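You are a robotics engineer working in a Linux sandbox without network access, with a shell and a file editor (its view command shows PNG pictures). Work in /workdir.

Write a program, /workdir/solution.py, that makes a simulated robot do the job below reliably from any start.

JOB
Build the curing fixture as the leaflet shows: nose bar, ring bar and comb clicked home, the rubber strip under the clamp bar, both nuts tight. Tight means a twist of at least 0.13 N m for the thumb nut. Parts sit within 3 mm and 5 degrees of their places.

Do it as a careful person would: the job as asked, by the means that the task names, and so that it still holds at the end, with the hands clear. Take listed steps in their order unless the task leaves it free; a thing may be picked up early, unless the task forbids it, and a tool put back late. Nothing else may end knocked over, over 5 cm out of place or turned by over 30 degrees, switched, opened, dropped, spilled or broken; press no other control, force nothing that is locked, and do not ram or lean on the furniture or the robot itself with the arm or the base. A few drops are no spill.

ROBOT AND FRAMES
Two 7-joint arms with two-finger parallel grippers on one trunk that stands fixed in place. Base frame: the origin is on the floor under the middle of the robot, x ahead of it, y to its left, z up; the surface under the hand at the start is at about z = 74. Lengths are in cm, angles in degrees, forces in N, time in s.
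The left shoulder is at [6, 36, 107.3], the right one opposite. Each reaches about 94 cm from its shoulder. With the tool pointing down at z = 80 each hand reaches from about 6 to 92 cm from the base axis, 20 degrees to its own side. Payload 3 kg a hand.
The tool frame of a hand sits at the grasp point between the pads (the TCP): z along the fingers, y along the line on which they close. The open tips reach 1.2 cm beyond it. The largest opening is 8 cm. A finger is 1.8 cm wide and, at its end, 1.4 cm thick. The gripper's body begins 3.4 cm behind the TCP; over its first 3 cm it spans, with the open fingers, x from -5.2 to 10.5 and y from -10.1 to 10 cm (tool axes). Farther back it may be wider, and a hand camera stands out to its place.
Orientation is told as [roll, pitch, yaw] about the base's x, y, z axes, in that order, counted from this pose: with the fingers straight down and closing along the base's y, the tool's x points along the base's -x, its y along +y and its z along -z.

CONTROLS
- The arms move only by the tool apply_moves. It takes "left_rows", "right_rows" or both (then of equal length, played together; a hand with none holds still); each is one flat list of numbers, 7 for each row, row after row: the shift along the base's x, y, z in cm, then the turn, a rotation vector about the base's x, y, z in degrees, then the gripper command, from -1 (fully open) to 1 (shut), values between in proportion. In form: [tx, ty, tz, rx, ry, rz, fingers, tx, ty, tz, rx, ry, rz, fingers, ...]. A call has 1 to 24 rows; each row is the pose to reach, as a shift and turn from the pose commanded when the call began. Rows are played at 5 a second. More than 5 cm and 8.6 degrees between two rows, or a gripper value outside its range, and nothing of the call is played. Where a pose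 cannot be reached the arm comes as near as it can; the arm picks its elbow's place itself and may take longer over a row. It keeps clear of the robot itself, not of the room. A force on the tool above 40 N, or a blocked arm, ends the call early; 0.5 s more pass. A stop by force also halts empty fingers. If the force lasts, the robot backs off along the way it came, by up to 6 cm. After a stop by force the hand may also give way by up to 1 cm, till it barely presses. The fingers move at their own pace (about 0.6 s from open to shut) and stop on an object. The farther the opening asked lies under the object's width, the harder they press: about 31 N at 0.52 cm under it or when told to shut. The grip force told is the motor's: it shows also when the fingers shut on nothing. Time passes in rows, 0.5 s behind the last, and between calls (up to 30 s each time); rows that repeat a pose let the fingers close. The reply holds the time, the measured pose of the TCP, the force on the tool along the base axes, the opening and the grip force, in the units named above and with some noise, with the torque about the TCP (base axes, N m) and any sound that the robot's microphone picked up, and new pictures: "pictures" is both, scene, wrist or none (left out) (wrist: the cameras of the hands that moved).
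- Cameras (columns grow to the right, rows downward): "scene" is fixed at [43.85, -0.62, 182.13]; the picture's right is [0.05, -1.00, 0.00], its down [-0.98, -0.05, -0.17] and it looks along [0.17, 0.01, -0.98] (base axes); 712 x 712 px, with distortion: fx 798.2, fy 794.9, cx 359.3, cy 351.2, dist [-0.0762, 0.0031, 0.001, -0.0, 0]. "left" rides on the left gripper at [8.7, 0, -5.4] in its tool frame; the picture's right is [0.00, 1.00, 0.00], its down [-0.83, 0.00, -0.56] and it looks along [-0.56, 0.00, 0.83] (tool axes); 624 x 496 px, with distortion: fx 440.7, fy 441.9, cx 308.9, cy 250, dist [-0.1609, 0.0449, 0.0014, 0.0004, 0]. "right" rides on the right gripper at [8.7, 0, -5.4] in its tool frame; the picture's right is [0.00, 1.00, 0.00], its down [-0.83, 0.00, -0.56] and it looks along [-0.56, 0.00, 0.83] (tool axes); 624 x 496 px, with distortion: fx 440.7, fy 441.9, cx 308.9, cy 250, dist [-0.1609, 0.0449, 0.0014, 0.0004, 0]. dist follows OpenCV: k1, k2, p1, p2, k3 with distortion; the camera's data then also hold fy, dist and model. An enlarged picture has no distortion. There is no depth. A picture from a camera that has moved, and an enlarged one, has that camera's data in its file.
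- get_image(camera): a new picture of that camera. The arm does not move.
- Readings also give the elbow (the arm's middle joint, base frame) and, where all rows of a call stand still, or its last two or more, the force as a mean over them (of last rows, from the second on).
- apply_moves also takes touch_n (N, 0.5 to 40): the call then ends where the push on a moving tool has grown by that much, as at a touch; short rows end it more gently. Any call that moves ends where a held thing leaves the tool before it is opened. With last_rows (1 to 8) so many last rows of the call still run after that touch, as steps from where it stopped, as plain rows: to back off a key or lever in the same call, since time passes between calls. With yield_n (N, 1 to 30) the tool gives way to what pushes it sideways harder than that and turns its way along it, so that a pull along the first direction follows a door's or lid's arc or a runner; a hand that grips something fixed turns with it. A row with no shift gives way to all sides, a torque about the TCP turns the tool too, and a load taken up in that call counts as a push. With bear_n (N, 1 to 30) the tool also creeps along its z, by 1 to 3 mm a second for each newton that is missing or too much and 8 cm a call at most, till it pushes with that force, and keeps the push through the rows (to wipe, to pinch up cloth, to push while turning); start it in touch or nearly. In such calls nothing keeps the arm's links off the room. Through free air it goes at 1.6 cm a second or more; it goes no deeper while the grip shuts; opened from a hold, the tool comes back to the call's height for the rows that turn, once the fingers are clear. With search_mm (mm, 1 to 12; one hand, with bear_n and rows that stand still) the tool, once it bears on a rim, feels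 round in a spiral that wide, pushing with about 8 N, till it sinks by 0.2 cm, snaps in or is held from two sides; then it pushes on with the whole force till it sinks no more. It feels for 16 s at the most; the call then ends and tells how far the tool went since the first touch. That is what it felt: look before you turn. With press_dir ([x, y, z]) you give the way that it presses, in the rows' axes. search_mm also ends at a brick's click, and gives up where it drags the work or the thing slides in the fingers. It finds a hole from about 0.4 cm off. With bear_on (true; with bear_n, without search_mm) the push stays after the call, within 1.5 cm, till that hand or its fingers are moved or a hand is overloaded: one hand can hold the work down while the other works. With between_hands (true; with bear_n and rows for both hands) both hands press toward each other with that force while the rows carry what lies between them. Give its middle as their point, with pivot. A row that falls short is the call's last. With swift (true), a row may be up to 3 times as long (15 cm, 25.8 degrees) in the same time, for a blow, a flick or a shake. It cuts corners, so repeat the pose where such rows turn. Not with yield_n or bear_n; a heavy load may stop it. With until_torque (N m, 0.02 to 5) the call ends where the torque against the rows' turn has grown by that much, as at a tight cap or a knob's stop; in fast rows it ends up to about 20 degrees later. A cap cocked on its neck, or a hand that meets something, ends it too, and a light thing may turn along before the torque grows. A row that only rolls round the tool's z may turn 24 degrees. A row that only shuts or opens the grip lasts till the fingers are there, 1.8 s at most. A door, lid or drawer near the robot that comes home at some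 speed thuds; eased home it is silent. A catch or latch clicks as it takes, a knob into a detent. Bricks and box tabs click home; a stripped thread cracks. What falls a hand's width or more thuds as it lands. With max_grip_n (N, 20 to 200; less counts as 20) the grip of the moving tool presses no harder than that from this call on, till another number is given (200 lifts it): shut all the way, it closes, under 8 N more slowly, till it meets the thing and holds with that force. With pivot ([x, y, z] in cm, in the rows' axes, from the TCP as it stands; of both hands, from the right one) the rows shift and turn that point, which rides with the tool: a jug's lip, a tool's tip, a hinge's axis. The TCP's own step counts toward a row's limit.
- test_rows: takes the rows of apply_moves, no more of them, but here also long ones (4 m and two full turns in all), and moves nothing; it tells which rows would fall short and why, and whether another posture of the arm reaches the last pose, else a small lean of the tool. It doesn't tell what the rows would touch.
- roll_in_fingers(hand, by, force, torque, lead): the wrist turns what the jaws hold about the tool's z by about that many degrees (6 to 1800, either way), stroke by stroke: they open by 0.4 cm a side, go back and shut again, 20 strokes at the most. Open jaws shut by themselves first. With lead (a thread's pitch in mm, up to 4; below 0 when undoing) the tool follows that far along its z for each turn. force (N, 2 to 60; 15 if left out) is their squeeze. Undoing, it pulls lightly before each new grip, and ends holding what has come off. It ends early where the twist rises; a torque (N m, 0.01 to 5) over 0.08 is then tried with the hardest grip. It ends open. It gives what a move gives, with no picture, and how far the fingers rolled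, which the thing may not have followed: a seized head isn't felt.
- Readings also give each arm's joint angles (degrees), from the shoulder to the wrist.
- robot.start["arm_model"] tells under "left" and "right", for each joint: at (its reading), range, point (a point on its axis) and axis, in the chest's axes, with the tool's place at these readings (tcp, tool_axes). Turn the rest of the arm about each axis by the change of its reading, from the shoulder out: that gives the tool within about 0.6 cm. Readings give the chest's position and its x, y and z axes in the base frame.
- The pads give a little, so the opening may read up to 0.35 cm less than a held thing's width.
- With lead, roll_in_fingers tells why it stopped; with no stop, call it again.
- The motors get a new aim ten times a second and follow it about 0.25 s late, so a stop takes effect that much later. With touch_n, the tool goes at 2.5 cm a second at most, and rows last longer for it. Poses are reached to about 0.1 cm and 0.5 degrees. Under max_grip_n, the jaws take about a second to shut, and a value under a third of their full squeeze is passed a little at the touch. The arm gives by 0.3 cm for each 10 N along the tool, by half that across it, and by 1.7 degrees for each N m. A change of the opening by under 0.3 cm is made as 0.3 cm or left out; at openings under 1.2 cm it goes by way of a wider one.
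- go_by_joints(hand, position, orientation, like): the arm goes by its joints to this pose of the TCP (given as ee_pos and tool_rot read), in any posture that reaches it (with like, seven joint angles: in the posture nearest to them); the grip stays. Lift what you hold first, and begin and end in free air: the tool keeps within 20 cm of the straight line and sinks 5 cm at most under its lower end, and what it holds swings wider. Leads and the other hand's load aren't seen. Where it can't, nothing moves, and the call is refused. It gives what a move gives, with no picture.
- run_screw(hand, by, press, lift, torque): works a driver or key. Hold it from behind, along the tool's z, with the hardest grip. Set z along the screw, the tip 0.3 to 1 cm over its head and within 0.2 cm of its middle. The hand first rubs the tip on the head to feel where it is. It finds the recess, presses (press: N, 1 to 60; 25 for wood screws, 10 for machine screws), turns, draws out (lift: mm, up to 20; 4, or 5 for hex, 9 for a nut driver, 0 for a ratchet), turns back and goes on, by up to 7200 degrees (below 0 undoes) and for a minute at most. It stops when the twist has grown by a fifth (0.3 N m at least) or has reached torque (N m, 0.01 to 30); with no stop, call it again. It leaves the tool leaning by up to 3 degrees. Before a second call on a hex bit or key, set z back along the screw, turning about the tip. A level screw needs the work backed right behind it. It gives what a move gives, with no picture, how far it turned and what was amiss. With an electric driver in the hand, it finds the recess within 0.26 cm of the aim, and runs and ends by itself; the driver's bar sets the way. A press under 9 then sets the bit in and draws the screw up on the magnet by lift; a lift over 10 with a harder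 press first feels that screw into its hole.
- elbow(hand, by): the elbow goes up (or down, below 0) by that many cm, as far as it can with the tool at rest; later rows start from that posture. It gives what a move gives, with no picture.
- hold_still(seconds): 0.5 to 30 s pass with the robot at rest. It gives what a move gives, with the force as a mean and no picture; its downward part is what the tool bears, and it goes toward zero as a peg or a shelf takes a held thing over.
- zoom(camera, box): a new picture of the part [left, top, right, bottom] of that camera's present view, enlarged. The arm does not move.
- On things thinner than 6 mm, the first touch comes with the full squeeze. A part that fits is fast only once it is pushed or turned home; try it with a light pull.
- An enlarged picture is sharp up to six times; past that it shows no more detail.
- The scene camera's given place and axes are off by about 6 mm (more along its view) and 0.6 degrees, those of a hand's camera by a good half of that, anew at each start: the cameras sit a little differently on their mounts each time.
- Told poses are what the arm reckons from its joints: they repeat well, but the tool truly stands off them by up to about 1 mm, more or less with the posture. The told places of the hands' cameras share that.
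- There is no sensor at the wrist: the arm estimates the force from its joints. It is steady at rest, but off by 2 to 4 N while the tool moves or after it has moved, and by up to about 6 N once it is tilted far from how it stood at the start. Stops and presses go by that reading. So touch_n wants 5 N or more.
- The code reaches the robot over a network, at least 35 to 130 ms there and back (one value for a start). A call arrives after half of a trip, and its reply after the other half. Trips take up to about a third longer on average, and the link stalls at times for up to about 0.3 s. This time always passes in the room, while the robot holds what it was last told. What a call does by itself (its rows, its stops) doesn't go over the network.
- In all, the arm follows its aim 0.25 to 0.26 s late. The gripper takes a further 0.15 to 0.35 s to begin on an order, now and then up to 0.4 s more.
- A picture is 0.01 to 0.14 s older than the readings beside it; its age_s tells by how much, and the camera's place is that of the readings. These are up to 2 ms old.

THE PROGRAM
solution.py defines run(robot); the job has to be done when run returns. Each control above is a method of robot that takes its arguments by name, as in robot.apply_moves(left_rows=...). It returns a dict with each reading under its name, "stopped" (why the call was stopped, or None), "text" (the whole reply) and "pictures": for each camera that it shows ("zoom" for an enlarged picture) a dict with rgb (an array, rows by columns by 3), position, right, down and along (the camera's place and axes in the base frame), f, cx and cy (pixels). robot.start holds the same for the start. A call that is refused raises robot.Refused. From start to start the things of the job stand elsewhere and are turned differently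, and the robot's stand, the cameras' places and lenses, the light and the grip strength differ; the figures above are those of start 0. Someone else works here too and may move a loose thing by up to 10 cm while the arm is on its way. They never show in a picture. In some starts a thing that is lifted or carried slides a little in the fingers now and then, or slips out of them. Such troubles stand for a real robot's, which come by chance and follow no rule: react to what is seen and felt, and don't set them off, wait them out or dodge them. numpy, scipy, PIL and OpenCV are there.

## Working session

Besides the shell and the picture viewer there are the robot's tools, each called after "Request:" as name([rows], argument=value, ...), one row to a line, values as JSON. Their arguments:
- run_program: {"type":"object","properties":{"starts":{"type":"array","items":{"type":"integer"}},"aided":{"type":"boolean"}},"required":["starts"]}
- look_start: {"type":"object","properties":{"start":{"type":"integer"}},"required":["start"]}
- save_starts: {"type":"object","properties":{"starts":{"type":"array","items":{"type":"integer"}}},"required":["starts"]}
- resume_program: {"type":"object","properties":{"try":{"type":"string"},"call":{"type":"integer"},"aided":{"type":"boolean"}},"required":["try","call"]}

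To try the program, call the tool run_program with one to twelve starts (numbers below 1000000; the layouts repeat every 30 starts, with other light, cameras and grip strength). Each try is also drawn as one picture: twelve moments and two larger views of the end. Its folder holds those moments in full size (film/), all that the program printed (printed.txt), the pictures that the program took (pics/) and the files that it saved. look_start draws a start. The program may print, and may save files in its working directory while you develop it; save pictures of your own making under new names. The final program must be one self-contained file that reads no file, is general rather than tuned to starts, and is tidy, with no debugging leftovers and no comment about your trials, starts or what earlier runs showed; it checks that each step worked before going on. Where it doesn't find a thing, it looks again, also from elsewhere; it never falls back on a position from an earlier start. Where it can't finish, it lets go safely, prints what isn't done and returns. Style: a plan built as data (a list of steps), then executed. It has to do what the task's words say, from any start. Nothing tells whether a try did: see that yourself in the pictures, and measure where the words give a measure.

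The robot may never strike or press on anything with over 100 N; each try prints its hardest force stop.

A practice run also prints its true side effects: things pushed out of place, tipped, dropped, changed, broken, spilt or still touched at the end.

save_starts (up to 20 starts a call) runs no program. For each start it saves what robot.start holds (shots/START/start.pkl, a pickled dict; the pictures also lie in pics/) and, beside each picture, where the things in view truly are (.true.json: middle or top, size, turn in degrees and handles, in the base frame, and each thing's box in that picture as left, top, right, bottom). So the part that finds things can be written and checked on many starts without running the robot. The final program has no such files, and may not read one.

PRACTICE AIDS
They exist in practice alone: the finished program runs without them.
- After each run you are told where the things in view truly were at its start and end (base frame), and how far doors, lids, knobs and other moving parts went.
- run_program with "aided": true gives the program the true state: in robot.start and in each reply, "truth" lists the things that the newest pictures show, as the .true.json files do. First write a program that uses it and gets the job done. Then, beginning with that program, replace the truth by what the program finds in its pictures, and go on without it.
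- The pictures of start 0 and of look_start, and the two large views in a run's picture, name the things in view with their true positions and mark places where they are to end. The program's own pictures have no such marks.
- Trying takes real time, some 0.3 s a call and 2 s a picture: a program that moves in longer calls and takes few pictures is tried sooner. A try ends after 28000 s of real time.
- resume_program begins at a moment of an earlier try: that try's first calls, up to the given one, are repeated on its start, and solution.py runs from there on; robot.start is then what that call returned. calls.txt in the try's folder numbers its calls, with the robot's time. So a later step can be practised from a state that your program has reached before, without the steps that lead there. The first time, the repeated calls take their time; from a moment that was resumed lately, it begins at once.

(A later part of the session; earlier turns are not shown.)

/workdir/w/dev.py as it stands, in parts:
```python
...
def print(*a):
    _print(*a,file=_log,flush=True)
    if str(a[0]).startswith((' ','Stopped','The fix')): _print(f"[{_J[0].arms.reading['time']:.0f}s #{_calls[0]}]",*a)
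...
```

```bash
cd /workdir; cat src/h_job.py; cat w/dev.py w/chaos.py w/build.sh
```

```text
# ---------------------------------------------------------------- the job

CLICK_FORCE = 33.0      # the most that a part is pressed with
TIGHT_TORQUE = 0.22     # well over what the job asks, and under what the fingers can pass on
HOLD_FORCE = 12.0       # with which the plate is held down
ATTEMPTS = 12


class Job(Handler):
    """The steps of the leaflet."""

    def over_seat(self, seat, foot, grip, hands=HANDS):
        """The hand, and the tool's pose on the plate, for a part at this height over its seat."""
        plate = self.plate()
        if seat.kind is NUT:
            toward_middle = np.degrees(np.arctan2(seat.y, seat.x))
            yaws = [toward_middle + swing for swing in (0, -30, 30, -60, 60, -90, 90)]
        else:
            yaws = [0, 180]
        options = [(k / 4 * (seat.kind is NUT), hand, plate.pose @ seat.pose(foot) @ turn(z=yaw) @ grip)
                   for hand in hands for k, yaw in enumerate(yaws)]
        _, hand, tool = min(options, key=lambda option: option[0] + strain(*option[1:]))
        return hand, inverse(plate.pose) @ tool

    def mount(self, seat):
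        """Lays a part at its seat, as often as it takes till it is seen to sit there."""
        bench = self.bench
        for _ in range(6):
            if seat in bench.mounted:
                return
            place = self.plate().pose @ seat.pose(seat.laid)
            near = [part for part in bench.of_kind(seat.kind) if apart(part.pose, place) < 4 and not part.fallen]
            if near and not self.holder() and self.sits(seat):
                bench.remove(near[0])
                bench.mounted.append(seat)
            else:
                self.lay(seat)
        if seat not in bench.mounted:
            raise Trouble(f"the {seat.kind.name} does not sit at its place")

    def doubt(self, seat, why):
        """Counts a part as loose again: the next attempt looks at a nut anew, and lays any other part anew."""
        stuck = seat.kind is not NUT
        self.bench.mounted.remove(seat)
        self.bench.note(Thing(seat.kind, self.plate().pose @ seat.pose(seat.laid), sure=stuck, fallen=stuck))
        raise Trouble(f"the {seat.kind.name} {why}")

    def lay(self, seat):
        """Lays a part onto its pins or studs, or into its pocket."""
        arms = self.arms
        hand = self.fetch(seat.kind)
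        load = arms.load[hand]
        _, tool = self.over_seat(seat, seat.laid, inverse(load.pose), [hand])
        part, mouth = tool @ load.pose, seat.mouth - seat.laid
        self.travel(hand, self.plate().pose @ shift(z=mouth + 0.9) @ tool)
        for _ in range(2):
            view = arms.look(hand)
            self.sight_load(hand, view)
            goal = self.sight_plate(hand, view) @ part @ inverse(load.pose)
            arms.settle(hand, shift(z=mouth + 0.25) @ goal)
        self.lower(hand, goal, mouth)
        arms.rise(hand, 0.025 * max(0, arms.push(hand)) + seat.drop)
        self.bench.note(replace(arms.release(hand, 0.38), sure=False))
        arms.rise(hand, 3)

    def lower(self, hand, goal, mouth):
        """Lets the load sink to the goal under a light push, feeling for the way in if it sits on the rim."""
        arms, searched = self.arms, False
        for _ in range(6):
            before = arms.pose(hand)[2, 3] - goal[2, 3]
            arms.play(hand, [arms.aim[hand]] * int(5 + 4 * before), bear_n=10)
            left = arms.pose(hand)[2, 3] - goal[2, 3]
            if left > min(0.25, mouth / 2) and before - left < 0.1 and not searched:
                arms.play(hand, [arms.aim[hand]] * 3, bear_n=10, search_mm=3)
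                left, searched = arms.pose(hand)[2, 3] - goal[2, 3], True
            if left < min(0.25, mouth / 2):
                return
        arms.load[hand].sure = False
        raise Trouble(f"the {arms.load[hand].kind.name} does not go in")

    def sight_seat(self, hand, seat):
        """Looks at a seat; gives the plate's pose and the height of its part's foot, or None if none sits there."""
        view, shape = self.arms.look(hand), seat.kind.shape
        plate = self.sight_plate(hand, view)
        expected = plate @ seat.pose((seat.foot + seat.laid) / 2)
        if seat.kind is NUT:
            start, spread = search_pose(view, shape, expected, grid(z=(0.4, 0.04)), 0.05), [0.01, 0.01, 0.3, 0.1, 0.1, 0]
        else:
            start, spread = expected, [0.1, 0.1, 0.1, 0.5, 1, 1]
        seen = fit_pose([view], shape, start, spread, reaches=(0.12, 0.08, 0.05))
        miss, foot = offset(expected, seen), (inverse(plate) @ seen)[2, 3] - seat.kind.size[2] / 2
        in_place = np.abs(miss[:2]).max() < 0.25 and seat.foot - 0.2 < foot < seat.laid + 0.2 and np.abs(miss[3:]).max() < 3
        return plate, foot if in_place and support([view], shape, seen) > 0.65 else None

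    def sits(self, seat):
        """Whether a part is seen to sit at its seat, from above or else from aside."""
        lower_hand = min(HANDS, key=lambda hand: apart(self.arms.aim[hand], self.plate().pose))
        for swing in (0, 40):
            hand, tool = self.over_seat(seat, seat.laid, shift(z=6) @ turn(z=swing) @ DOWN, [lower_hand])
            self.arms.asked[hand] = 8.0
            self.travel(hand, self.plate().pose @ tool)
            if self.sight_seat(hand, seat)[1] is not None:
                return True
        return False

    def click(self, seat):
        """Presses this part home, and the earlier ones again where a catch was heard to let go."""
        self.mount(seat)
        due = CLICK_SEATS[:CLICK_SEATS.index(seat) + 1]
        for each in due[min(self.arms.latched, len(due) - 1):] + due:
            if self.arms.latched < len(due):
                self.press(each)
        if self.arms.latched < len(due):
            self.doubt(seat, "has not clicked")

    def press(self, seat):
        """Presses on a part with the shut fingers till it is heard to snap in."""
        arms = self.arms
        hand, tool = self.over_seat(seat, seat.foot, shift(z=seat.kind.size[2] / 2) @ leaning(0))
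        self.travel(hand, self.plate().pose @ shift(z=4) @ tool)
        top = self.sight_plate(hand, arms.look(hand)) @ tool
        arms.asked[hand] = 0.0
        arms.bear_down(hand, top, CLICK_FORCE)
        arms.rise(hand, 4)

    def run_down(self, seat):
        """Spins a nut down its stud till it nearly bears on the clamp bar."""
        arms = self.arms
        self.mount(seat)
        for _ in range(6):
            hand, tool = self.over_seat(seat, seat.foot, grip_pose(Thing(NUT, np.eye(4))))
            arms.asked[hand] = 8.0
            self.travel(hand, self.plate().pose @ shift(z=4) @ tool)
            plate, foot = self.sight_seat(hand, seat)
            if foot is None:
                self.doubt(seat, "is not on its stud")
            if foot < seat.foot + 0.04:
                return
            tool = plate @ shift(z=foot - seat.foot) @ tool
            arms.asked[hand] = NUT.size[1] + 0.9
            arms.move(hand, shift(z=2) @ tool, step=0.7)
            arms.descend(hand, tool)
            arms.settle(hand, tool)
            turns = min((foot - seat.foot) / THREAD_PITCH, 5)
            reply = arms.spin(hand, by=360 * turns, force=15, torque=0.1, lead=10 * THREAD_PITCH)
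            if foot - reply["fingers rolled"] / 360 * THREAD_PITCH < seat.foot + (0.1 if reply["stopped"] else 0.02):
                return
        raise Trouble("the thumb nut does not run down")

    def stance(self, seat):
        """The hand to twist a nut with, its pose on the plate, and that of the other hand on the nose bar."""
        plate, nut, options = self.plate().pose, seat.pose(seat.foot), []
        for x, lean in itertools.product((-3, 0, 3), (30, 22)):
            rest = shift(x, NOSE_SEAT.y, NOSE_SEAT.foot + NOSE_BAR.size[2])
            yaw = np.degrees(np.arctan2(*(rest - nut)[1::-1, 3]))
            hand = "left" if (plate @ (nut - rest))[1, 3] > 0 else "right"
            grip, press = nut @ grip_pose(Thing(NUT, np.eye(4)), yaw), rest @ turn(z=yaw + 180) @ leaning(lean)
            cost = (30 - lean) / 4 - (plate @ rest)[0, 3] / 3 + self.effort(other(hand), plate @ press)
            options.append((cost, hand, grip, press))
        return min(options, key=lambda option: option[0])[1:]

    def tighten(self, seat):
        """One hand holds the plate down by the nose bar while the other twists the nut."""
        arms, plate = self.arms, self.plate()
        hand, grip, press = self.stance(seat)
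        helper = other(hand)
        self.failed.append(plate.pose @ press)
        arms.asked[hand], arms.asked[helper] = 8.0, 0.0
        self.travel(hand, plate.pose @ shift(z=4) @ grip)
        self.travel(helper, plate.pose @ shift(z=4) @ press, alone=False)
        try:
            arms.bear_down(helper, self.sight_plate(hand, arms.look(hand)) @ press, 0.6 * HOLD_FORCE)
            arms.play(helper, [arms.aim[helper]] * 5, bear_n=HOLD_FORCE, bear_on=True, press_dir=[0, 0, -1])
            pose = self.sight_plate(hand, arms.look(hand))
            arms.asked[hand] = NUT.size[1] + 0.9
            arms.move(hand, pose @ shift(z=2) @ grip, step=0.7)
            arms.descend(hand, pose @ grip)
            self.twist(hand, pose @ grip @ turn(z=-20))
            self.failed.pop()
        finally:
            arms.set_fingers(hand, NUT.size[1] + 0.9)
            arms.rise(hand, 5)
            arms.rise(helper, 5)
            self.park(helper)

    def twist(self, hand, start):
        """Stroke by stroke, till the nut has twice been felt to withstand the full twist at rest."""
        arms, slack, withstood = self.arms, [], 0
        for _ in range(24):
            arms.settle(hand, start)
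            slack.append(arms.torque(hand))
            if arms.push(other(hand)) < HOLD_FORCE / 2:
                raise Trouble("the plate is not held down")
            arms.grip(hand, NUT.size[1])
            if arms.play(hand, [start @ turn(z=angle) for angle in range(2, 42, 2)], until_torque=TIGHT_TORQUE)["stopped"]:
                for _ in range(4):
                    arms.play(hand, [arms.aim[hand] @ turn(z=1.5)] * 3)
                    if arms.torque(hand) - np.mean(slack) > TIGHT_TORQUE:
                        withstood += 1
                        break
            if withstood == 2:
                return
            arms.set_fingers(hand, NUT.size[1] + 0.9)
        raise Trouble("the thumb nut does not get tight")

    def clear_hands(self):
        for hand in HANDS:
            self.park(hand)

    def recover(self):
        """Lets go of what is not meant to be held, lifts the hands and doubts the plate's place."""
        arms = self.arms
        while arms.dropped:
            lost = arms.dropped.pop()
            self.bench.note(replace(lost, pose=level(lost.pose, lost.resting_height), sure=False))
        for hand in HANDS:
            if not arms.load[hand] and arms.asked[hand] < arms.opening(hand) - 0.3:
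                arms.set_fingers(hand, arms.opening(hand) + 0.6)
            arms.aim[hand] = arms.pose(hand)
            if arms.aim[hand][2, 3] < BENCH + 10:
                arms.rise(hand, 5)
        for hand in sorted(HANDS, key=lambda hand: arms.aim[hand][2, 2], reverse=True):
            self.park(hand)
        if self.bench.plate:
            self.bench.plate.sure = False

    def carry_out(self, action, arguments):
        """Tries a step till it has worked; gives the last trouble if it has not."""
        trouble = None
        for _ in range(ATTEMPTS):
            try:
                if trouble:
                    self.recover()
                action(self, *arguments)
                return None
            except (Trouble, self.arms.robot.Refused) as error:
                trouble = error
                print(f"  {trouble}")
        return trouble

    def leave_safely(self):
        self.recover()
        while hand := self.holder():
            self.put_down(hand, self.free_spot(hand, self.site[:2, 3]))
        self.clear_hands()


PLAN = [
    ("find the plate and the parts", Job.survey),
    ("stand the plate where both hands reach it", Job.place_plate),
    ("check the left camera against the plate", Job.calibrate, "left"),
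    ("check the right camera against the plate", Job.calibrate, "right"),
    ("lay the nose bar on its pins", Job.mount, NOSE_SEAT),
    ("click the nose bar home", Job.click, NOSE_SEAT),
    ("lay the ring bar on its pins", Job.mount, RING_SEAT),
    ("click the ring bar home", Job.click, RING_SEAT),
    ("stand the comb in its pocket", Job.mount, COMB_SEAT),
    ("click the comb home", Job.click, COMB_SEAT),
    ("lay the rubber strip over the studs", Job.mount, STRIP_SEAT),
    ("lay the clamp bar on the strip", Job.mount, CLAMP_SEAT),
    ("set the first nut on its stud", Job.mount, NUT_SEATS[0]),
    ("run the first nut down", Job.run_down, NUT_SEATS[0]),
    ("set the second nut on its stud", Job.mount, NUT_SEATS[1]),
    ("run the second nut down", Job.run_down, NUT_SEATS[1]),
    ("tighten the first nut", Job.tighten, NUT_SEATS[0]),
    ("tighten the second nut", Job.tighten, NUT_SEATS[1]),
    ("try the first nut again", Job.tighten, NUT_SEATS[0]),
    ("make sure that all catches still hold", Job.click, COMB_SEAT),
    ("take the hands clear", Job.clear_hands),
]


def run(robot):
    job = Job(robot)
    for number, (name, action, *arguments) in enumerate(PLAN):
        print(name)
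        trouble = job.carry_out(action, arguments)
        if trouble:
            job.carry_out(Job.leave_safely, ())
            print(f"Stopped: {trouble}. Not done: " + "; ".join(step[0] for step in PLAN[number:]))
            return
    print("The fixture is built.")

# ---- development only
import pickle, time as _time, traceback
np.set_printoptions(precision=2, suppress=True, linewidth=190)
def six(p): return np.r_[p[:3,3],rotation_vector(p)]
def xyh(p): return f"({p[0,3]:.2f},{p[1,3]:.2f},{p[2,3]:.2f} h{heading(p):.1f})"
def overlay(v,items,scale=1.0,within=0.045):
    im=cv2.resize(v.rgb,None,fx=scale,fy=scale,interpolation=cv2.INTER_CUBIC)
    for s,pose,bl in items:
        m=match_edges(v,s,pose,within,bl)
        if m:
            u=v.project(carry(pose,m.points)); ok=m.found&(np.abs(m.misses(pose))<np.maximum(within,1/m.scale))
            for a,o in zip(u,ok): cv2.circle(im,tuple(int(round(((k+.5)*scale-.5)*16)) for k in a),14,(0,255,255) if o else (255,0,0),-1,cv2.LINE_AA,4)
    return im
_odd={}; _n=[0]; _J=[None]; _calls=[0]
def save(tag,v,items):
    _n[0]+=1; cv2.imwrite(f'o{_n[0]:03d}_{tag}.jpg',overlay(v,items)[...,::-1]); return f'o{_n[0]:03d}'
_log=open('log.txt','w'); _print=print
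def log(*a): _print(f"  [{_J[0].arms.reading['time']:.0f}s #{_calls[0]}]",*a,file=_log,flush=True)
def print(*a):
    _print(*a,file=_log,flush=True)
    if str(a[0]).startswith((' ','Stopped','The fix')): _print(f"[{_J[0].arms.reading['time']:.0f}s #{_calls[0]}]",*a)
def wrapm(cls,name,after=None,before=None):
    f=getattr(cls,name)
    def g(self,*a,**k):
        c=before(self,*a,**k) if before else None
        r=None
        try:
            r=f(self,*a,**k); return r
        finally:
            if after: after(self,r,c,*a,**k)
    g.__name__=name; setattr(cls,name,g)
def _init(self,r,c,robot): _J[0]=self
wrapm(Workplace,'__init__',_init)
def _call(self,r,c,control,**k):
    _calls[0]+=1
    if r and 'leant' in r['text']: print(' LEANT',[l for l in r['text'].split('\n') if 'leant' in l])
    if r and 'left_elbow' in r:
        for h in HANDS:
            q=r[h+'_joint angles']
            if (abs(r[h+'_elbow'][1])>42 or max(abs(q[0]),abs(q[2]))>75 or abs(q[4])>140) and _odd.get(h)!=round(q[0]/5): _odd[h]=round(q[0]/5); log('POSTURE',h,q,r[h+'_elbow'],r[h+'_ee_pos'])
    if control=='go_by_joints': log('UNWOUND',k['hand'],r and r[k['hand']+'_joint angles'])
    if r and 'until_torque' not in k and (r.get('stopped') or r.get('heard') or 'bear_n' in k or control=='roll_in_fingers'):
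        h=k.get('hand') or ('left' if 'left_rows' in k else 'right')
        log(control,h,{a:b for a,b in k.items() if not a.endswith('rows')},'pos',r.get(h+'_ee_pos'),'F',r.get(h+'_force'),'w',r.get(h+'_width'),r.get('fingers rolled') or '',r.get('heard') or '',(r.get('stopped') or '')[:90])
wrapm(Arms,'call',_call)
_sc=[None]; _stripe=shows_stripes; _ff=fit_freely
def fit_freely(view,load,pose):
    r=_ff(view,load,pose); _sc[0]=round(float(_stripe(view,load.size,r)),3); return r
def _sight(self,r,c,view,thing,span,blockers=()):
    log('sight',thing.kind.name,thing.roll,f'{thing.score:.2f}',xyh(thing.pose),'moved',offset(c,thing.pose)[[0,1,5]],save(thing.kind.name.split()[0],view,[(thing.shape,thing.pose,blockers)]))
wrapm(Workplace,'sight',_sight,lambda s,view,thing,*a:thing.pose.copy())
def _note(self,r,c,thing): log('note',thing.kind.name,thing.roll,f'{thing.score:.2f}',xyh(thing.pose),thing.sure)
wrapm(Bench,'note',_note)
def _take(self,r,c,hand,thing,grip):
    l=self.arms.load[hand]
    if l: log('take',hand,l.kind.name,'w',self.arms.opening(hand),'pose',six(DOWN@l.pose),'seen-pose',l.in_view and offset(*l.in_view),l.sure,_sups[-1:],'roll',l.roll,'stripes',_sc[0])
wrapm(Handler,'take',_take)
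def _sl(self,r,c,hand,view):
    l=self.arms.load[hand]; p=self.arms.pose(hand)@l.pose
    log('load',l.kind.name,l.sure,_sups[-2:],'corr',offset(c,l.pose),save('load',view,[(l.shape,p,())]))
wrapm(Handler,'sight_load',_sl,lambda s,hand,view:s.arms.load[hand].pose.copy())
wrapm(Workplace,'calibrate',lambda s,r,c,hand:log('mount',hand,six(s.arms.mount[hand]),xyh(s.bench.plate.pose)))
wrapm(Handler,'approach',None,lambda s,thing,hand,tool,op:log('approach',thing.kind.name,'FALLEN'*thing.fallen,hand,six(inverse(thing.pose)@tool@DOWN),'open',round(op,2),round(swivel(hand,tool)),round(stretch(hand,tool),1)))
wrapm(Handler,'choose_push',lambda s,r,c,thing:print(' push',thing.kind.name,r and (r.thing.kind.name,r.way[:2],r.hand,xyh(r.thing.pose),xyh(r.end))))
wrapm(Workplace,'look_over',None,lambda s,x,y:log('look_over',round(x),round(y)))
_fv=fit_votes; _last=[None]
def fit_votes(*a):
    _last[0]=_fv(*a); return _last[0]
def _tr(self,r,c,views,kind,x,y):
    t=_last[0]; ims=[]
    for v in views:
        im=v.rgb.copy(); u=v.project(corners(t.pose,t.size/2))
        for i,j in itertools.combinations(range(8),2):
            if i^j in(1,2,4): cv2.line(im,tuple(np.int32(u[i])),tuple(np.int32(u[j])),(255,255,0),1,cv2.LINE_AA)
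        m=np.int32(np.clip(u.mean(0),200,v.size-200)); ims.append(cv2.resize(im[max(0,m[1]-200):m[1]+200,max(0,m[0]-200):m[0]+200],(400,400)))
    _n[0]+=1; cv2.imwrite(f't{_n[0]:03d}.jpg',np.hstack(ims)[...,::-1])
    pickle.dump(dict(views=[dict(v.__dict__,_smooth={}) for v in views],kind=kind.name,x=x,y=y,bench=c),open(f't{_n[0]:03d}.pkl','wb'))
    print(' trace',kind.name,f'{t.score:.2f}',t.roll,xyh(t.pose),'tilt',t.pose[2,:2],f't{_n[0]:03d}')
SEATS=[*CLICK_SEATS,STRIP_SEAT,CLAMP_SEAT,*NUT_SEATS]
def _pack(b): return dict(seen=np.packbits(b.seen),bare=np.packbits(b.bare),own=b.own_tint,things=[(t.kind.name,t.pose,t.roll,t.sure) for t in b.things()],mounted=[SEATS.index(s) for s in b.mounted])
wrapm(Bench,'trace',_tr,lambda s,*a:_pack(s))
wrapm(Handler,'choose_site',lambda s,r,c:r and log('site',xyh(r[0]),[p.kind.name for p in r[1]]))
wrapm(Handler,'put_down',None,lambda s,hand,tool:log('put_down',hand,s.arms.load[hand].kind.name,xyh(tool)))
wrapm(Job,'lower',lambda s,r,c,hand,goal,mouth:log('lowered to',offset(goal,s.arms.pose(hand))),lambda s,hand,goal,mouth:log('lower',hand,xyh(goal),'mouth',round(mouth,2)))
wrapm(Arms,'play',lambda s,r,c,hand,poses,**k:'until_torque' in k and log('stroke',round(difference(poses[0],s.pose(hand))[1]+2,1),bool(r and r['stopped']),s.opening(hand)))
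wrapm(Arms,'torque',lambda s,r,c,hand:log('torque',r,'held' if s.asked[hand]==0 else '',s.push(other(hand))))
wrapm(Arms,'bear_down',lambda s,r,c,hand,top,force:log('bear_down',hand,force,s.push(hand),offset(top,s.pose(hand))[:3],s.reading[hand+'_joint angles'],round(wrist_bend(hand,top))))
_sup=support; _sups=[]
def support(*a,**k):
    r=_sup(*a,**k); _sups.append(round(float(r),2)); return r
wrapm(Job,'sight_seat',lambda s,r,c,hand,seat:log('seat',seat.kind.name,'foot',r and r[1] and round(r[1],3),_sups[-1:]))
def _dump(self,r,c,action,arguments):
    a=self.arms
    pickle.dump(dict(_pack(self.bench),mount=a.mount,asked=a.asked,latched=a.latched,calls=_calls[0],aim=a.aim,site=self.site,pics={h:dict(a.robot.start['pictures'][h],rgb=np.zeros((496,624,1),bool)) for h in HANDS}),open(f'state{_calls[0]:04d}.pkl','wb'))
    log('step ended',r or '')
wrapm(Job,'carry_out',_dump)
PLAN=[(n,getattr(Job,a.__name__),*r) for n,a,*r in PLAN]

# ---- development only: lets loads fall on purpose
_rng=[None]; _drops={}; _travel=Workplace.travel
def _chaos(self,hand,goal,alone=True):
    a=self.arms; l=a.load[hand]
    if _rng[0] is None: _rng[0]=np.random.default_rng(int(a.robot.start['left_ee_pos'][0]*100)+SEED)
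    R=_rng[0]
    if l and l.kind is not PLATE and self.bench.plate and apart(goal,self.bench.plate.pose)<9 and goal[2,3]<86 and _drops.get(l.kind,0)<l.kind.count and R.random()<CHANCE:
        _drops[l.kind]=_drops.get(l.kind,0)+1
        poses=self.route(hand,goal); back=R.choice([0,0,1,2,4,6])*R.uniform(.7,1.3)
        way=unit((poses[0]-goal)[:3,3]*[1,1,0])
        g=goal if back==0 else shift(*way*back)@poses[-1]
        _travel(self,hand,g,alone); print(' CHAOS drops',l.kind.name,'back',round(back,1),xyh(inverse(self.bench.plate.pose)@g))
        a.load[hand]=None; a.set_fingers(hand,a.opening(hand)+0.6); a.load[hand]=l; a.set_fingers(hand,0)
    _travel(self,hand,goal,alone)
Workplace.travel=_chaos
SEED,CHANCE=0,1.0
#!/bin/bash
# usage: build.sh [extra files]
cd /workdir; cat src/*.py "$@" > solution.py; python3 -m py_compile solution.py && wc -l solution.py
```

```bash
cd /workdir; ls runs/034_start138 | head -50; sed -n 26,38p runs/034_start138/calls.txt | cut -c1-400; cat runs/034_start138/printed.txt | head -20; ls runs/034_start138/film runs/034_start138/pics | head -40
```

```text
calls.txt
film
film.png
log.txt
o001_plate.jpg
o002_plate.jpg
o003_nose.jpg
o004_load.jpg
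o005_plate.jpg
o006_load.jpg
o007_plate.jpg
o008_plate.jpg
o009_plate.jpg
o010_ring.jpg
o011_load.jpg
o012_plate.jpg
o013_load.jpg
o014_plate.jpg
o015_plate.jpg
o016_plate.jpg
o017_comb.jpg
o018_load.jpg
o019_load.jpg
o020_plate.jpg
o021_load.jpg
o022_plate.jpg
o023_plate.jpg
o024_rubber.jpg
o025_load.jpg
o026_plate.jpg
o027_load.jpg
o028_plate.jpg
o029_plate.jpg
o030_clamp.jpg
o031_load.jpg
o032_plate.jpg
o033_load.jpg
o034_plate.jpg
o035_plate.jpg
o036_thumb.jpg
o037_load.jpg
o038_plate.jpg
o039_load.jpg
o040_plate.jpg
o041_plate.jpg
o042_plate.jpg
o043_plate.jpg
o044_thumb.jpg
o045_load.jpg
o046_plate.jpg
26 34.9 s apply_moves
27 40.3 s apply_moves
28 40.3 s zoom
29 43.2 s apply_moves
30 45.0 s apply_moves
31 45.7 s apply_moves
32 46.5 s apply_moves
33 47.2 s apply_moves
34 48.1 s apply_moves
35 49.3 s apply_moves
36 50.4 s apply_moves
37 51.2 s apply_moves
38 56.0 s apply_moves
[48s #34]   the left arm was stopped: stopped in row 1 (left hand): the force on the tool passed its limit at 40 N (the readings are from after the stop); the commanded pose is now the measured one
[82s #55]   the plate slipped out of the right hand
[1055s #538] The fixture is built.
runs/034_start138/film:
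00_0s.png
01_35s.png
02_59s.png
03_97s.png
04_149s.png
05_192s.png
06_264s.png
07_327s.png
08_495s.png
09_851s.png
10_944s.png
11_1055s.png

runs/034_start138/pics:
000_left.json
000_left.png
000_right.json
000_right.png
000_scene.json
000_scene.png
004_left.json
004_left.png
005_zoom.json
005_zoom.png
006_zoom.json
006_zoom.png
007_zoom.json
007_zoom.png
008_zoom.json
008_zoom.png
011_left.json
011_left.png
012_zoom.json
012_zoom.png
013_zoom.json
013_zoom.png
015_left.json
015_left.png
019_right.json
```

```bash
cd /workdir; grep -hE "bear_down|POSTURE|UNWOUND" runs/034_*/log.txt | cut -c1-170 | head -90
```

```text
  [166s #114] bear_down right 33.0 30.8 [-0.01 -0.03 -0.  ] [28.3, 24.6, 0.6, 135.0, -1.1, 20.4, 29.3] 21
  [238s #166] bear_down right 33.0 29.2 [-0.01 -0.02 -0.03] [36.5, 26.3, -3.8, 131.6, 4.4, 22.4, 29.0] 22
  [331s #224] bear_down right 33.0 23.8 [-0.04  0.06 -0.01] [32.6, 26.5, 2.4, 129.0, -2.4, 24.5, 38.3] 25
  [401s #279] UNWOUND left [-1.7, -2.6, 0.6, 126.2, -0.4, 56.6, -0.9]
  [676s #358] POSTURE right [78.0, 30.0, -34.3, 129.4, 35.2, 30.1, 118.5] [15.11, -15.69, 131.22] [45.89, -1.81, 80.43]
  [678s #359] POSTURE right [85.5, 27.8, -42.6, 130.0, 35.2, 34.2, 118.7] [13.09, -16.4, 132.39] [45.9, -1.76, 83.44]
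  [776s #377] bear_down right 7.199999999999999 10.5 [ 0.02  0.07 -0.01] [12.6, 26.2, 14.5, 132.5, 78.4, 18.1, -129.3] -4
  [895s #455] bear_down right 7.199999999999999 9.5 [-0.03 -0.    0.02] [15.4, 29.5, 5.3, 123.4, 40.3, 42.8, -138.1] 34
  [972s #501] bear_down right 7.199999999999999 9.8 [-0.04 -0.02  0.  ] [12.6, 26.4, 13.9, 132.0, 76.8, 19.6, -129.8] -3
  [136s #95] bear_down right 33.0 25.8 [-0.06  0.01 -0.03] [54.7, 24.6, -16.5, 136.8, 19.8, 20.5, 21.6] 19
  [143s #98] UNWOUND right [11.5, -3.1, -12.4, 126.9, -0.6, 56.0, -0.6]
  [201s #146] bear_down right 33.0 27.5 [-0.09  0.02  0.02] [33.6, 25.3, 4.1, 133.4, -5.1, 21.3, 42.8] 21
  [277s #202] bear_down right 33.0 22.5 [-0.09  0.05 -0.03] [28.8, 26.5, 10.9, 129.6, -11.6, 25.0, 49.8] 24
  [676s #369] POSTURE right [78.1, 28.9, -29.3, 129.4, 30.9, 28.5, 118.2] [14.42, -15.69, 131.5] [42.71, 1.95, 80.27]
  [677s #370] POSTURE right [85.2, 26.0, -37.0, 130.2, 30.8, 32.4, 118.4] [12.6, -16.72, 132.8] [42.67, 1.98, 83.3]
  [764s #386] bear_down right 7.199999999999999 7.3 [-0.   -0.05 -0.07] [26.4, 24.6, 7.4, 133.9, 92.1, 17.4, -133.2] -11
  [882s #461] bear_down right 7.199999999999999 9.2 [ 0.05 -0.05 -0.05] [26.5, 27.1, -0.1, 127.9, 51.5, 39.8, -138.7] 26
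  [1004s #524] bear_down right 7.199999999999999 10.8 [-0.05 -0.04 -0.01] [25.2, 24.8, 8.6, 133.6, 91.5, 17.0, -132.6] -11
  [119s #71] UNWOUND right [0.5, -3.0, -1.6, 127.0, -0.1, 55.7, -1.3]
  [207s #125] bear_down left 33.0 31.7 [ 0.05 -0.02  0.01] [29.2, 33.3, 6.3, 118.2, -7.2, 28.7, 41.0] 29
  [253s #160] bear_down right 33.0 28.8 [-0.09  0.03 -0.06] [46.4, 33.7, -9.9, 117.8, 11.4, 29.3, 28.3] 29
  [326s #215] bear_down right 33.0 22.6 [ 0.03  0.03 -0.03] [35.2, 30.0, -1.4, 122.1, 1.2, 27.9, 32.9] 28
  [805s #380] bear_down left 7.199999999999999 9.2 [0.02 0.06 0.02] [5.8, 44.6, 23.8, 101.8, 14.8, 49.2, -123.5] 48
  [935s #462] bear_down left 7.199999999999999 7.9 [0.05 0.07 0.01] [4.6, 38.8, 27.2, 117.6, 35.5, 19.2, -102.4] 12
  [1099s #564] bear_down left 7.199999999999999 9.0 [-0.01  0.07  0.05] [11.1, 44.0, 18.2, 99.9, 18.7, 51.8, -127.3] 50
  [192s #114] UNWOUND right [12.6, -2.8, -13.7, 126.6, -0.7, 56.1, -0.8]
  [204s #125] bear_down left 33.0 27.8 [-0.1   0.09 -0.03] [22.3, 33.7, 8.5, 117.8, -10.0, 28.8, 42.7] 29
  [247s #163] bear_down right 33.0 29.5 [-0.01 -0.02  0.02] [34.8, 38.6, 2.2, 107.5, -2.2, 33.8, 33.3] 34
  [789s #375] bear_down left 7.199999999999999 11.7 [ 0.03 -0.05  0.  ] [2.8, 43.4, 22.2, 103.2, 17.8, 47.9, -123.2] 46
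  [890s #437] bear_down left 7.199999999999999 9.2 [-0.02 -0.   -0.01] [1.0, 38.5, 27.2, 118.3, 39.4, 17.4, -103.2] 9
  [1024s #518] bear_down left 7.199999999999999 8.1 [ 0.04  0.06 -0.  ] [8.3, 43.1, 16.5, 101.0, 21.5, 50.5, -126.7] 48
  [169s #114] bear_down left 33.0 26.4 [-0.03  0.02 -0.05] [14.1, 25.6, 19.2, 135.6, -23.1, 21.5, 52.8] 20
  [205s #150] bear_down left 33.0 28.4 [ 0.01 -0.03 -0.05] [16.8, 27.8, 19.9, 131.6, -23.2, 23.9, 55.9] 22
  [286s #205] bear_down left 33.0 19.4 [ 0.07  0.01 -0.02] [16.8, 28.9, 22.8, 128.2, -24.3, 26.8, 58.8] 25
  [765s #381] bear_down left 7.199999999999999 9.2 [0.02 0.08 0.  ] [6.9, 32.8, 21.0, 121.4, 25.4, 42.1, -132.3] 39
  [856s #438] bear_down left 7.199999999999999 8.1 [-0.03  0.01  0.04] [0.7, 30.5, 32.1, 132.7, 56.1, 13.8, -119.5] 2
  [1016s #535] bear_down left 7.199999999999999 8.4 [-0.04 -0.02  0.01] [6.3, 33.0, 21.6, 121.2, 24.6, 41.9, -131.8] 39
  [205s #130] bear_down left 33.0 30.6 [-0.05 -0.04 -0.03] [27.7, 34.0, 4.6, 116.7, -5.3, 29.5, 35.9] 29
  [254s #169] bear_down left 33.0 27.0 [-0.04 -0.06 -0.01] [49.9, 37.3, -14.6, 112.0, 16.1, 33.0, 25.0] 31
  [347s #228] bear_down right 33.0 22.1 [ 0.09 -0.03 -0.03] [24.6, 34.4, 9.4, 114.6, -10.2, 31.8, 41.1] 32
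  [836s #394] bear_down left 7.199999999999999 10.8 [-0.03  0.04  0.02] [5.4, 45.4, 21.8, 99.1, 15.3, 51.6, -125.6] 51
  [979s #480] bear_down left 7.199999999999999 9.1 [-0.01 -0.01  0.03] [-1.2, 40.6, 30.1, 116.5, 29.2, 19.7, -99.5] 14
  [1203s #630] bear_down left 7.199999999999999 8.8 [ 0.04  0.05 -0.01] [5.7, 45.9, 21.6, 98.0, 14.9, 52.4, -125.6] 52
```

```bash
cd /workdir; cat > solution.py <<'E'
def run(robot):
    r=robot.start
    print(r['left_ee_pos'],r['left_force'],r['left_width'])
    r=robot.apply_moves(left_rows=[0,0,0,0,0,0,1]*3,pictures='wrist')
    print(r['text'])
E
```

```text
(no output)
```

Request:
resume_program(try="034_start138", call=33)

```text
start 138: the program ran to its end; ended at 48 s after 1 calls; force stops 1, the hardest at 40 N; side effects: none; picture: runs/035_start138/film.png
truly, at the start (base frame, cm): fixture plate middle [59.5, 4.7, 76.6], turned 62.0 degrees; rubber strip middle [60.1, 28.4, 74.4], turned 126.0 degrees; clamp bar middle [75.4, 26.4, 74.4], turned 157.0 degrees; slotted nose bar middle [46.2, 1.2, 74.4], turned 77.0 degrees; brass ring bar middle [63.1, 18.6, 74.4], turned -161.0 degrees; cord comb middle [55.3, -12.6, 74.5], turned 19.0 degrees; thumb nut middle [43.8, 18.5, 74.7], turned -77.0 degrees; thumb nut middle [62.7, -17.5, 74.7], turned -161.0 degrees; blue connector middle [59.0, 43.0, 77.2], turned -90.0 degrees; beige connector middle [59.0, 46.2, 77.2], turned -90.0 degrees; blue connector middle [59.0, 49.4, 77.2], turned -90.0 degrees; teal connector middle [59.0, 52.6, 77.2], turned -90.0 degrees; connector rack middle [59.0, 51.0, 74.8], turned -90.0 degrees; beige connector middle [59.0, 55.8, 77.2], turned -90.0 degrees; teal connector middle [59.0, 59.0, 77.2],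 turned -90.0 degrees; holder knob middle [68.5, 55.0, 75.4], turned -90.0 degrees
truly, at the end (base frame, cm): fixture plate middle [59.2, 4.8, 76.6], turned 62.0 degrees; rubber strip middle [60.1, 28.4, 74.4], turned 126.0 degrees; clamp bar middle [75.4, 26.4, 74.4], turned 157.0 degrees; slotted nose bar middle [46.2, 1.2, 74.4], turned 77.0 degrees; brass ring bar middle [63.1, 18.6, 74.4], turned -161.0 degrees; cord comb middle [55.3, -12.6, 74.5], turned 19.0 degrees; thumb nut middle [62.7, -17.5, 74.7], turned -161.0 degrees; leaflet middle [84.2, -1.7, 87.3], turned -101.0 degrees; blue connector middle [59.0, 43.0, 77.2], turned -90.0 degrees; beige connector middle [59.0, 46.2, 77.2], turned -90.0 degrees
[60.57, 4.3, 77.98] [-0.9, -1.9, 2.4] 3.15
time: 48.1
left_ee_pos: [60.57, 4.35, 78.06]
left_tool_rot: [0.1, 0.2, -118.1]
left_force: [0.7, 0.1, 1.3]
left_mean force: [-0.6, 0.06, 2.85]
left_wrist_torque: [-0.23, 0.15, 0.12]
left_width: 1.68
left_grasp_force: 42.7
left_joint angles: [13.5, 41.1, 16.9, 107.0, -20.0, 34.7, -75.1]
left_elbow: [31.4, 27.4, 125.91]
right_ee_pos: [57.97, -36.98, 104.01]
right_tool_rot: [0.0, 0.2, 0.0]
right_force: [0.9, -0.2, -0.9]
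right_mean force: [0.46, -0.42, -0.63]
right_wrist_torque: [0.08, 0.08, 0.0]
right_width: 8.01
right_grasp_force: 0.0
right_joint angles: [14.0, -2.8, -15.0, 126.5, -0.8, 56.4, -0.4]
right_elbow: [12.82, -36.5, 139.19]
left joints allow a turn about the tool's z of: [150.0, -240.0]
chest position: [0.02, 0.0, 107.29]
chest axes: [[1.0, 0.0, 0.0], [0.0, 1.0, 0.0], [0.0, 0.0, 1.0]]
stops so far: 1, the hardest at 40 N
stopped in row 1 (left hand): the force on the tool passed its limit at 40 N (the readings are from after the stop); the commanded pose is now the measured one
```

```bash
cd /workdir; w/build.sh w/dev.py
```

```text
2034 solution.py
```

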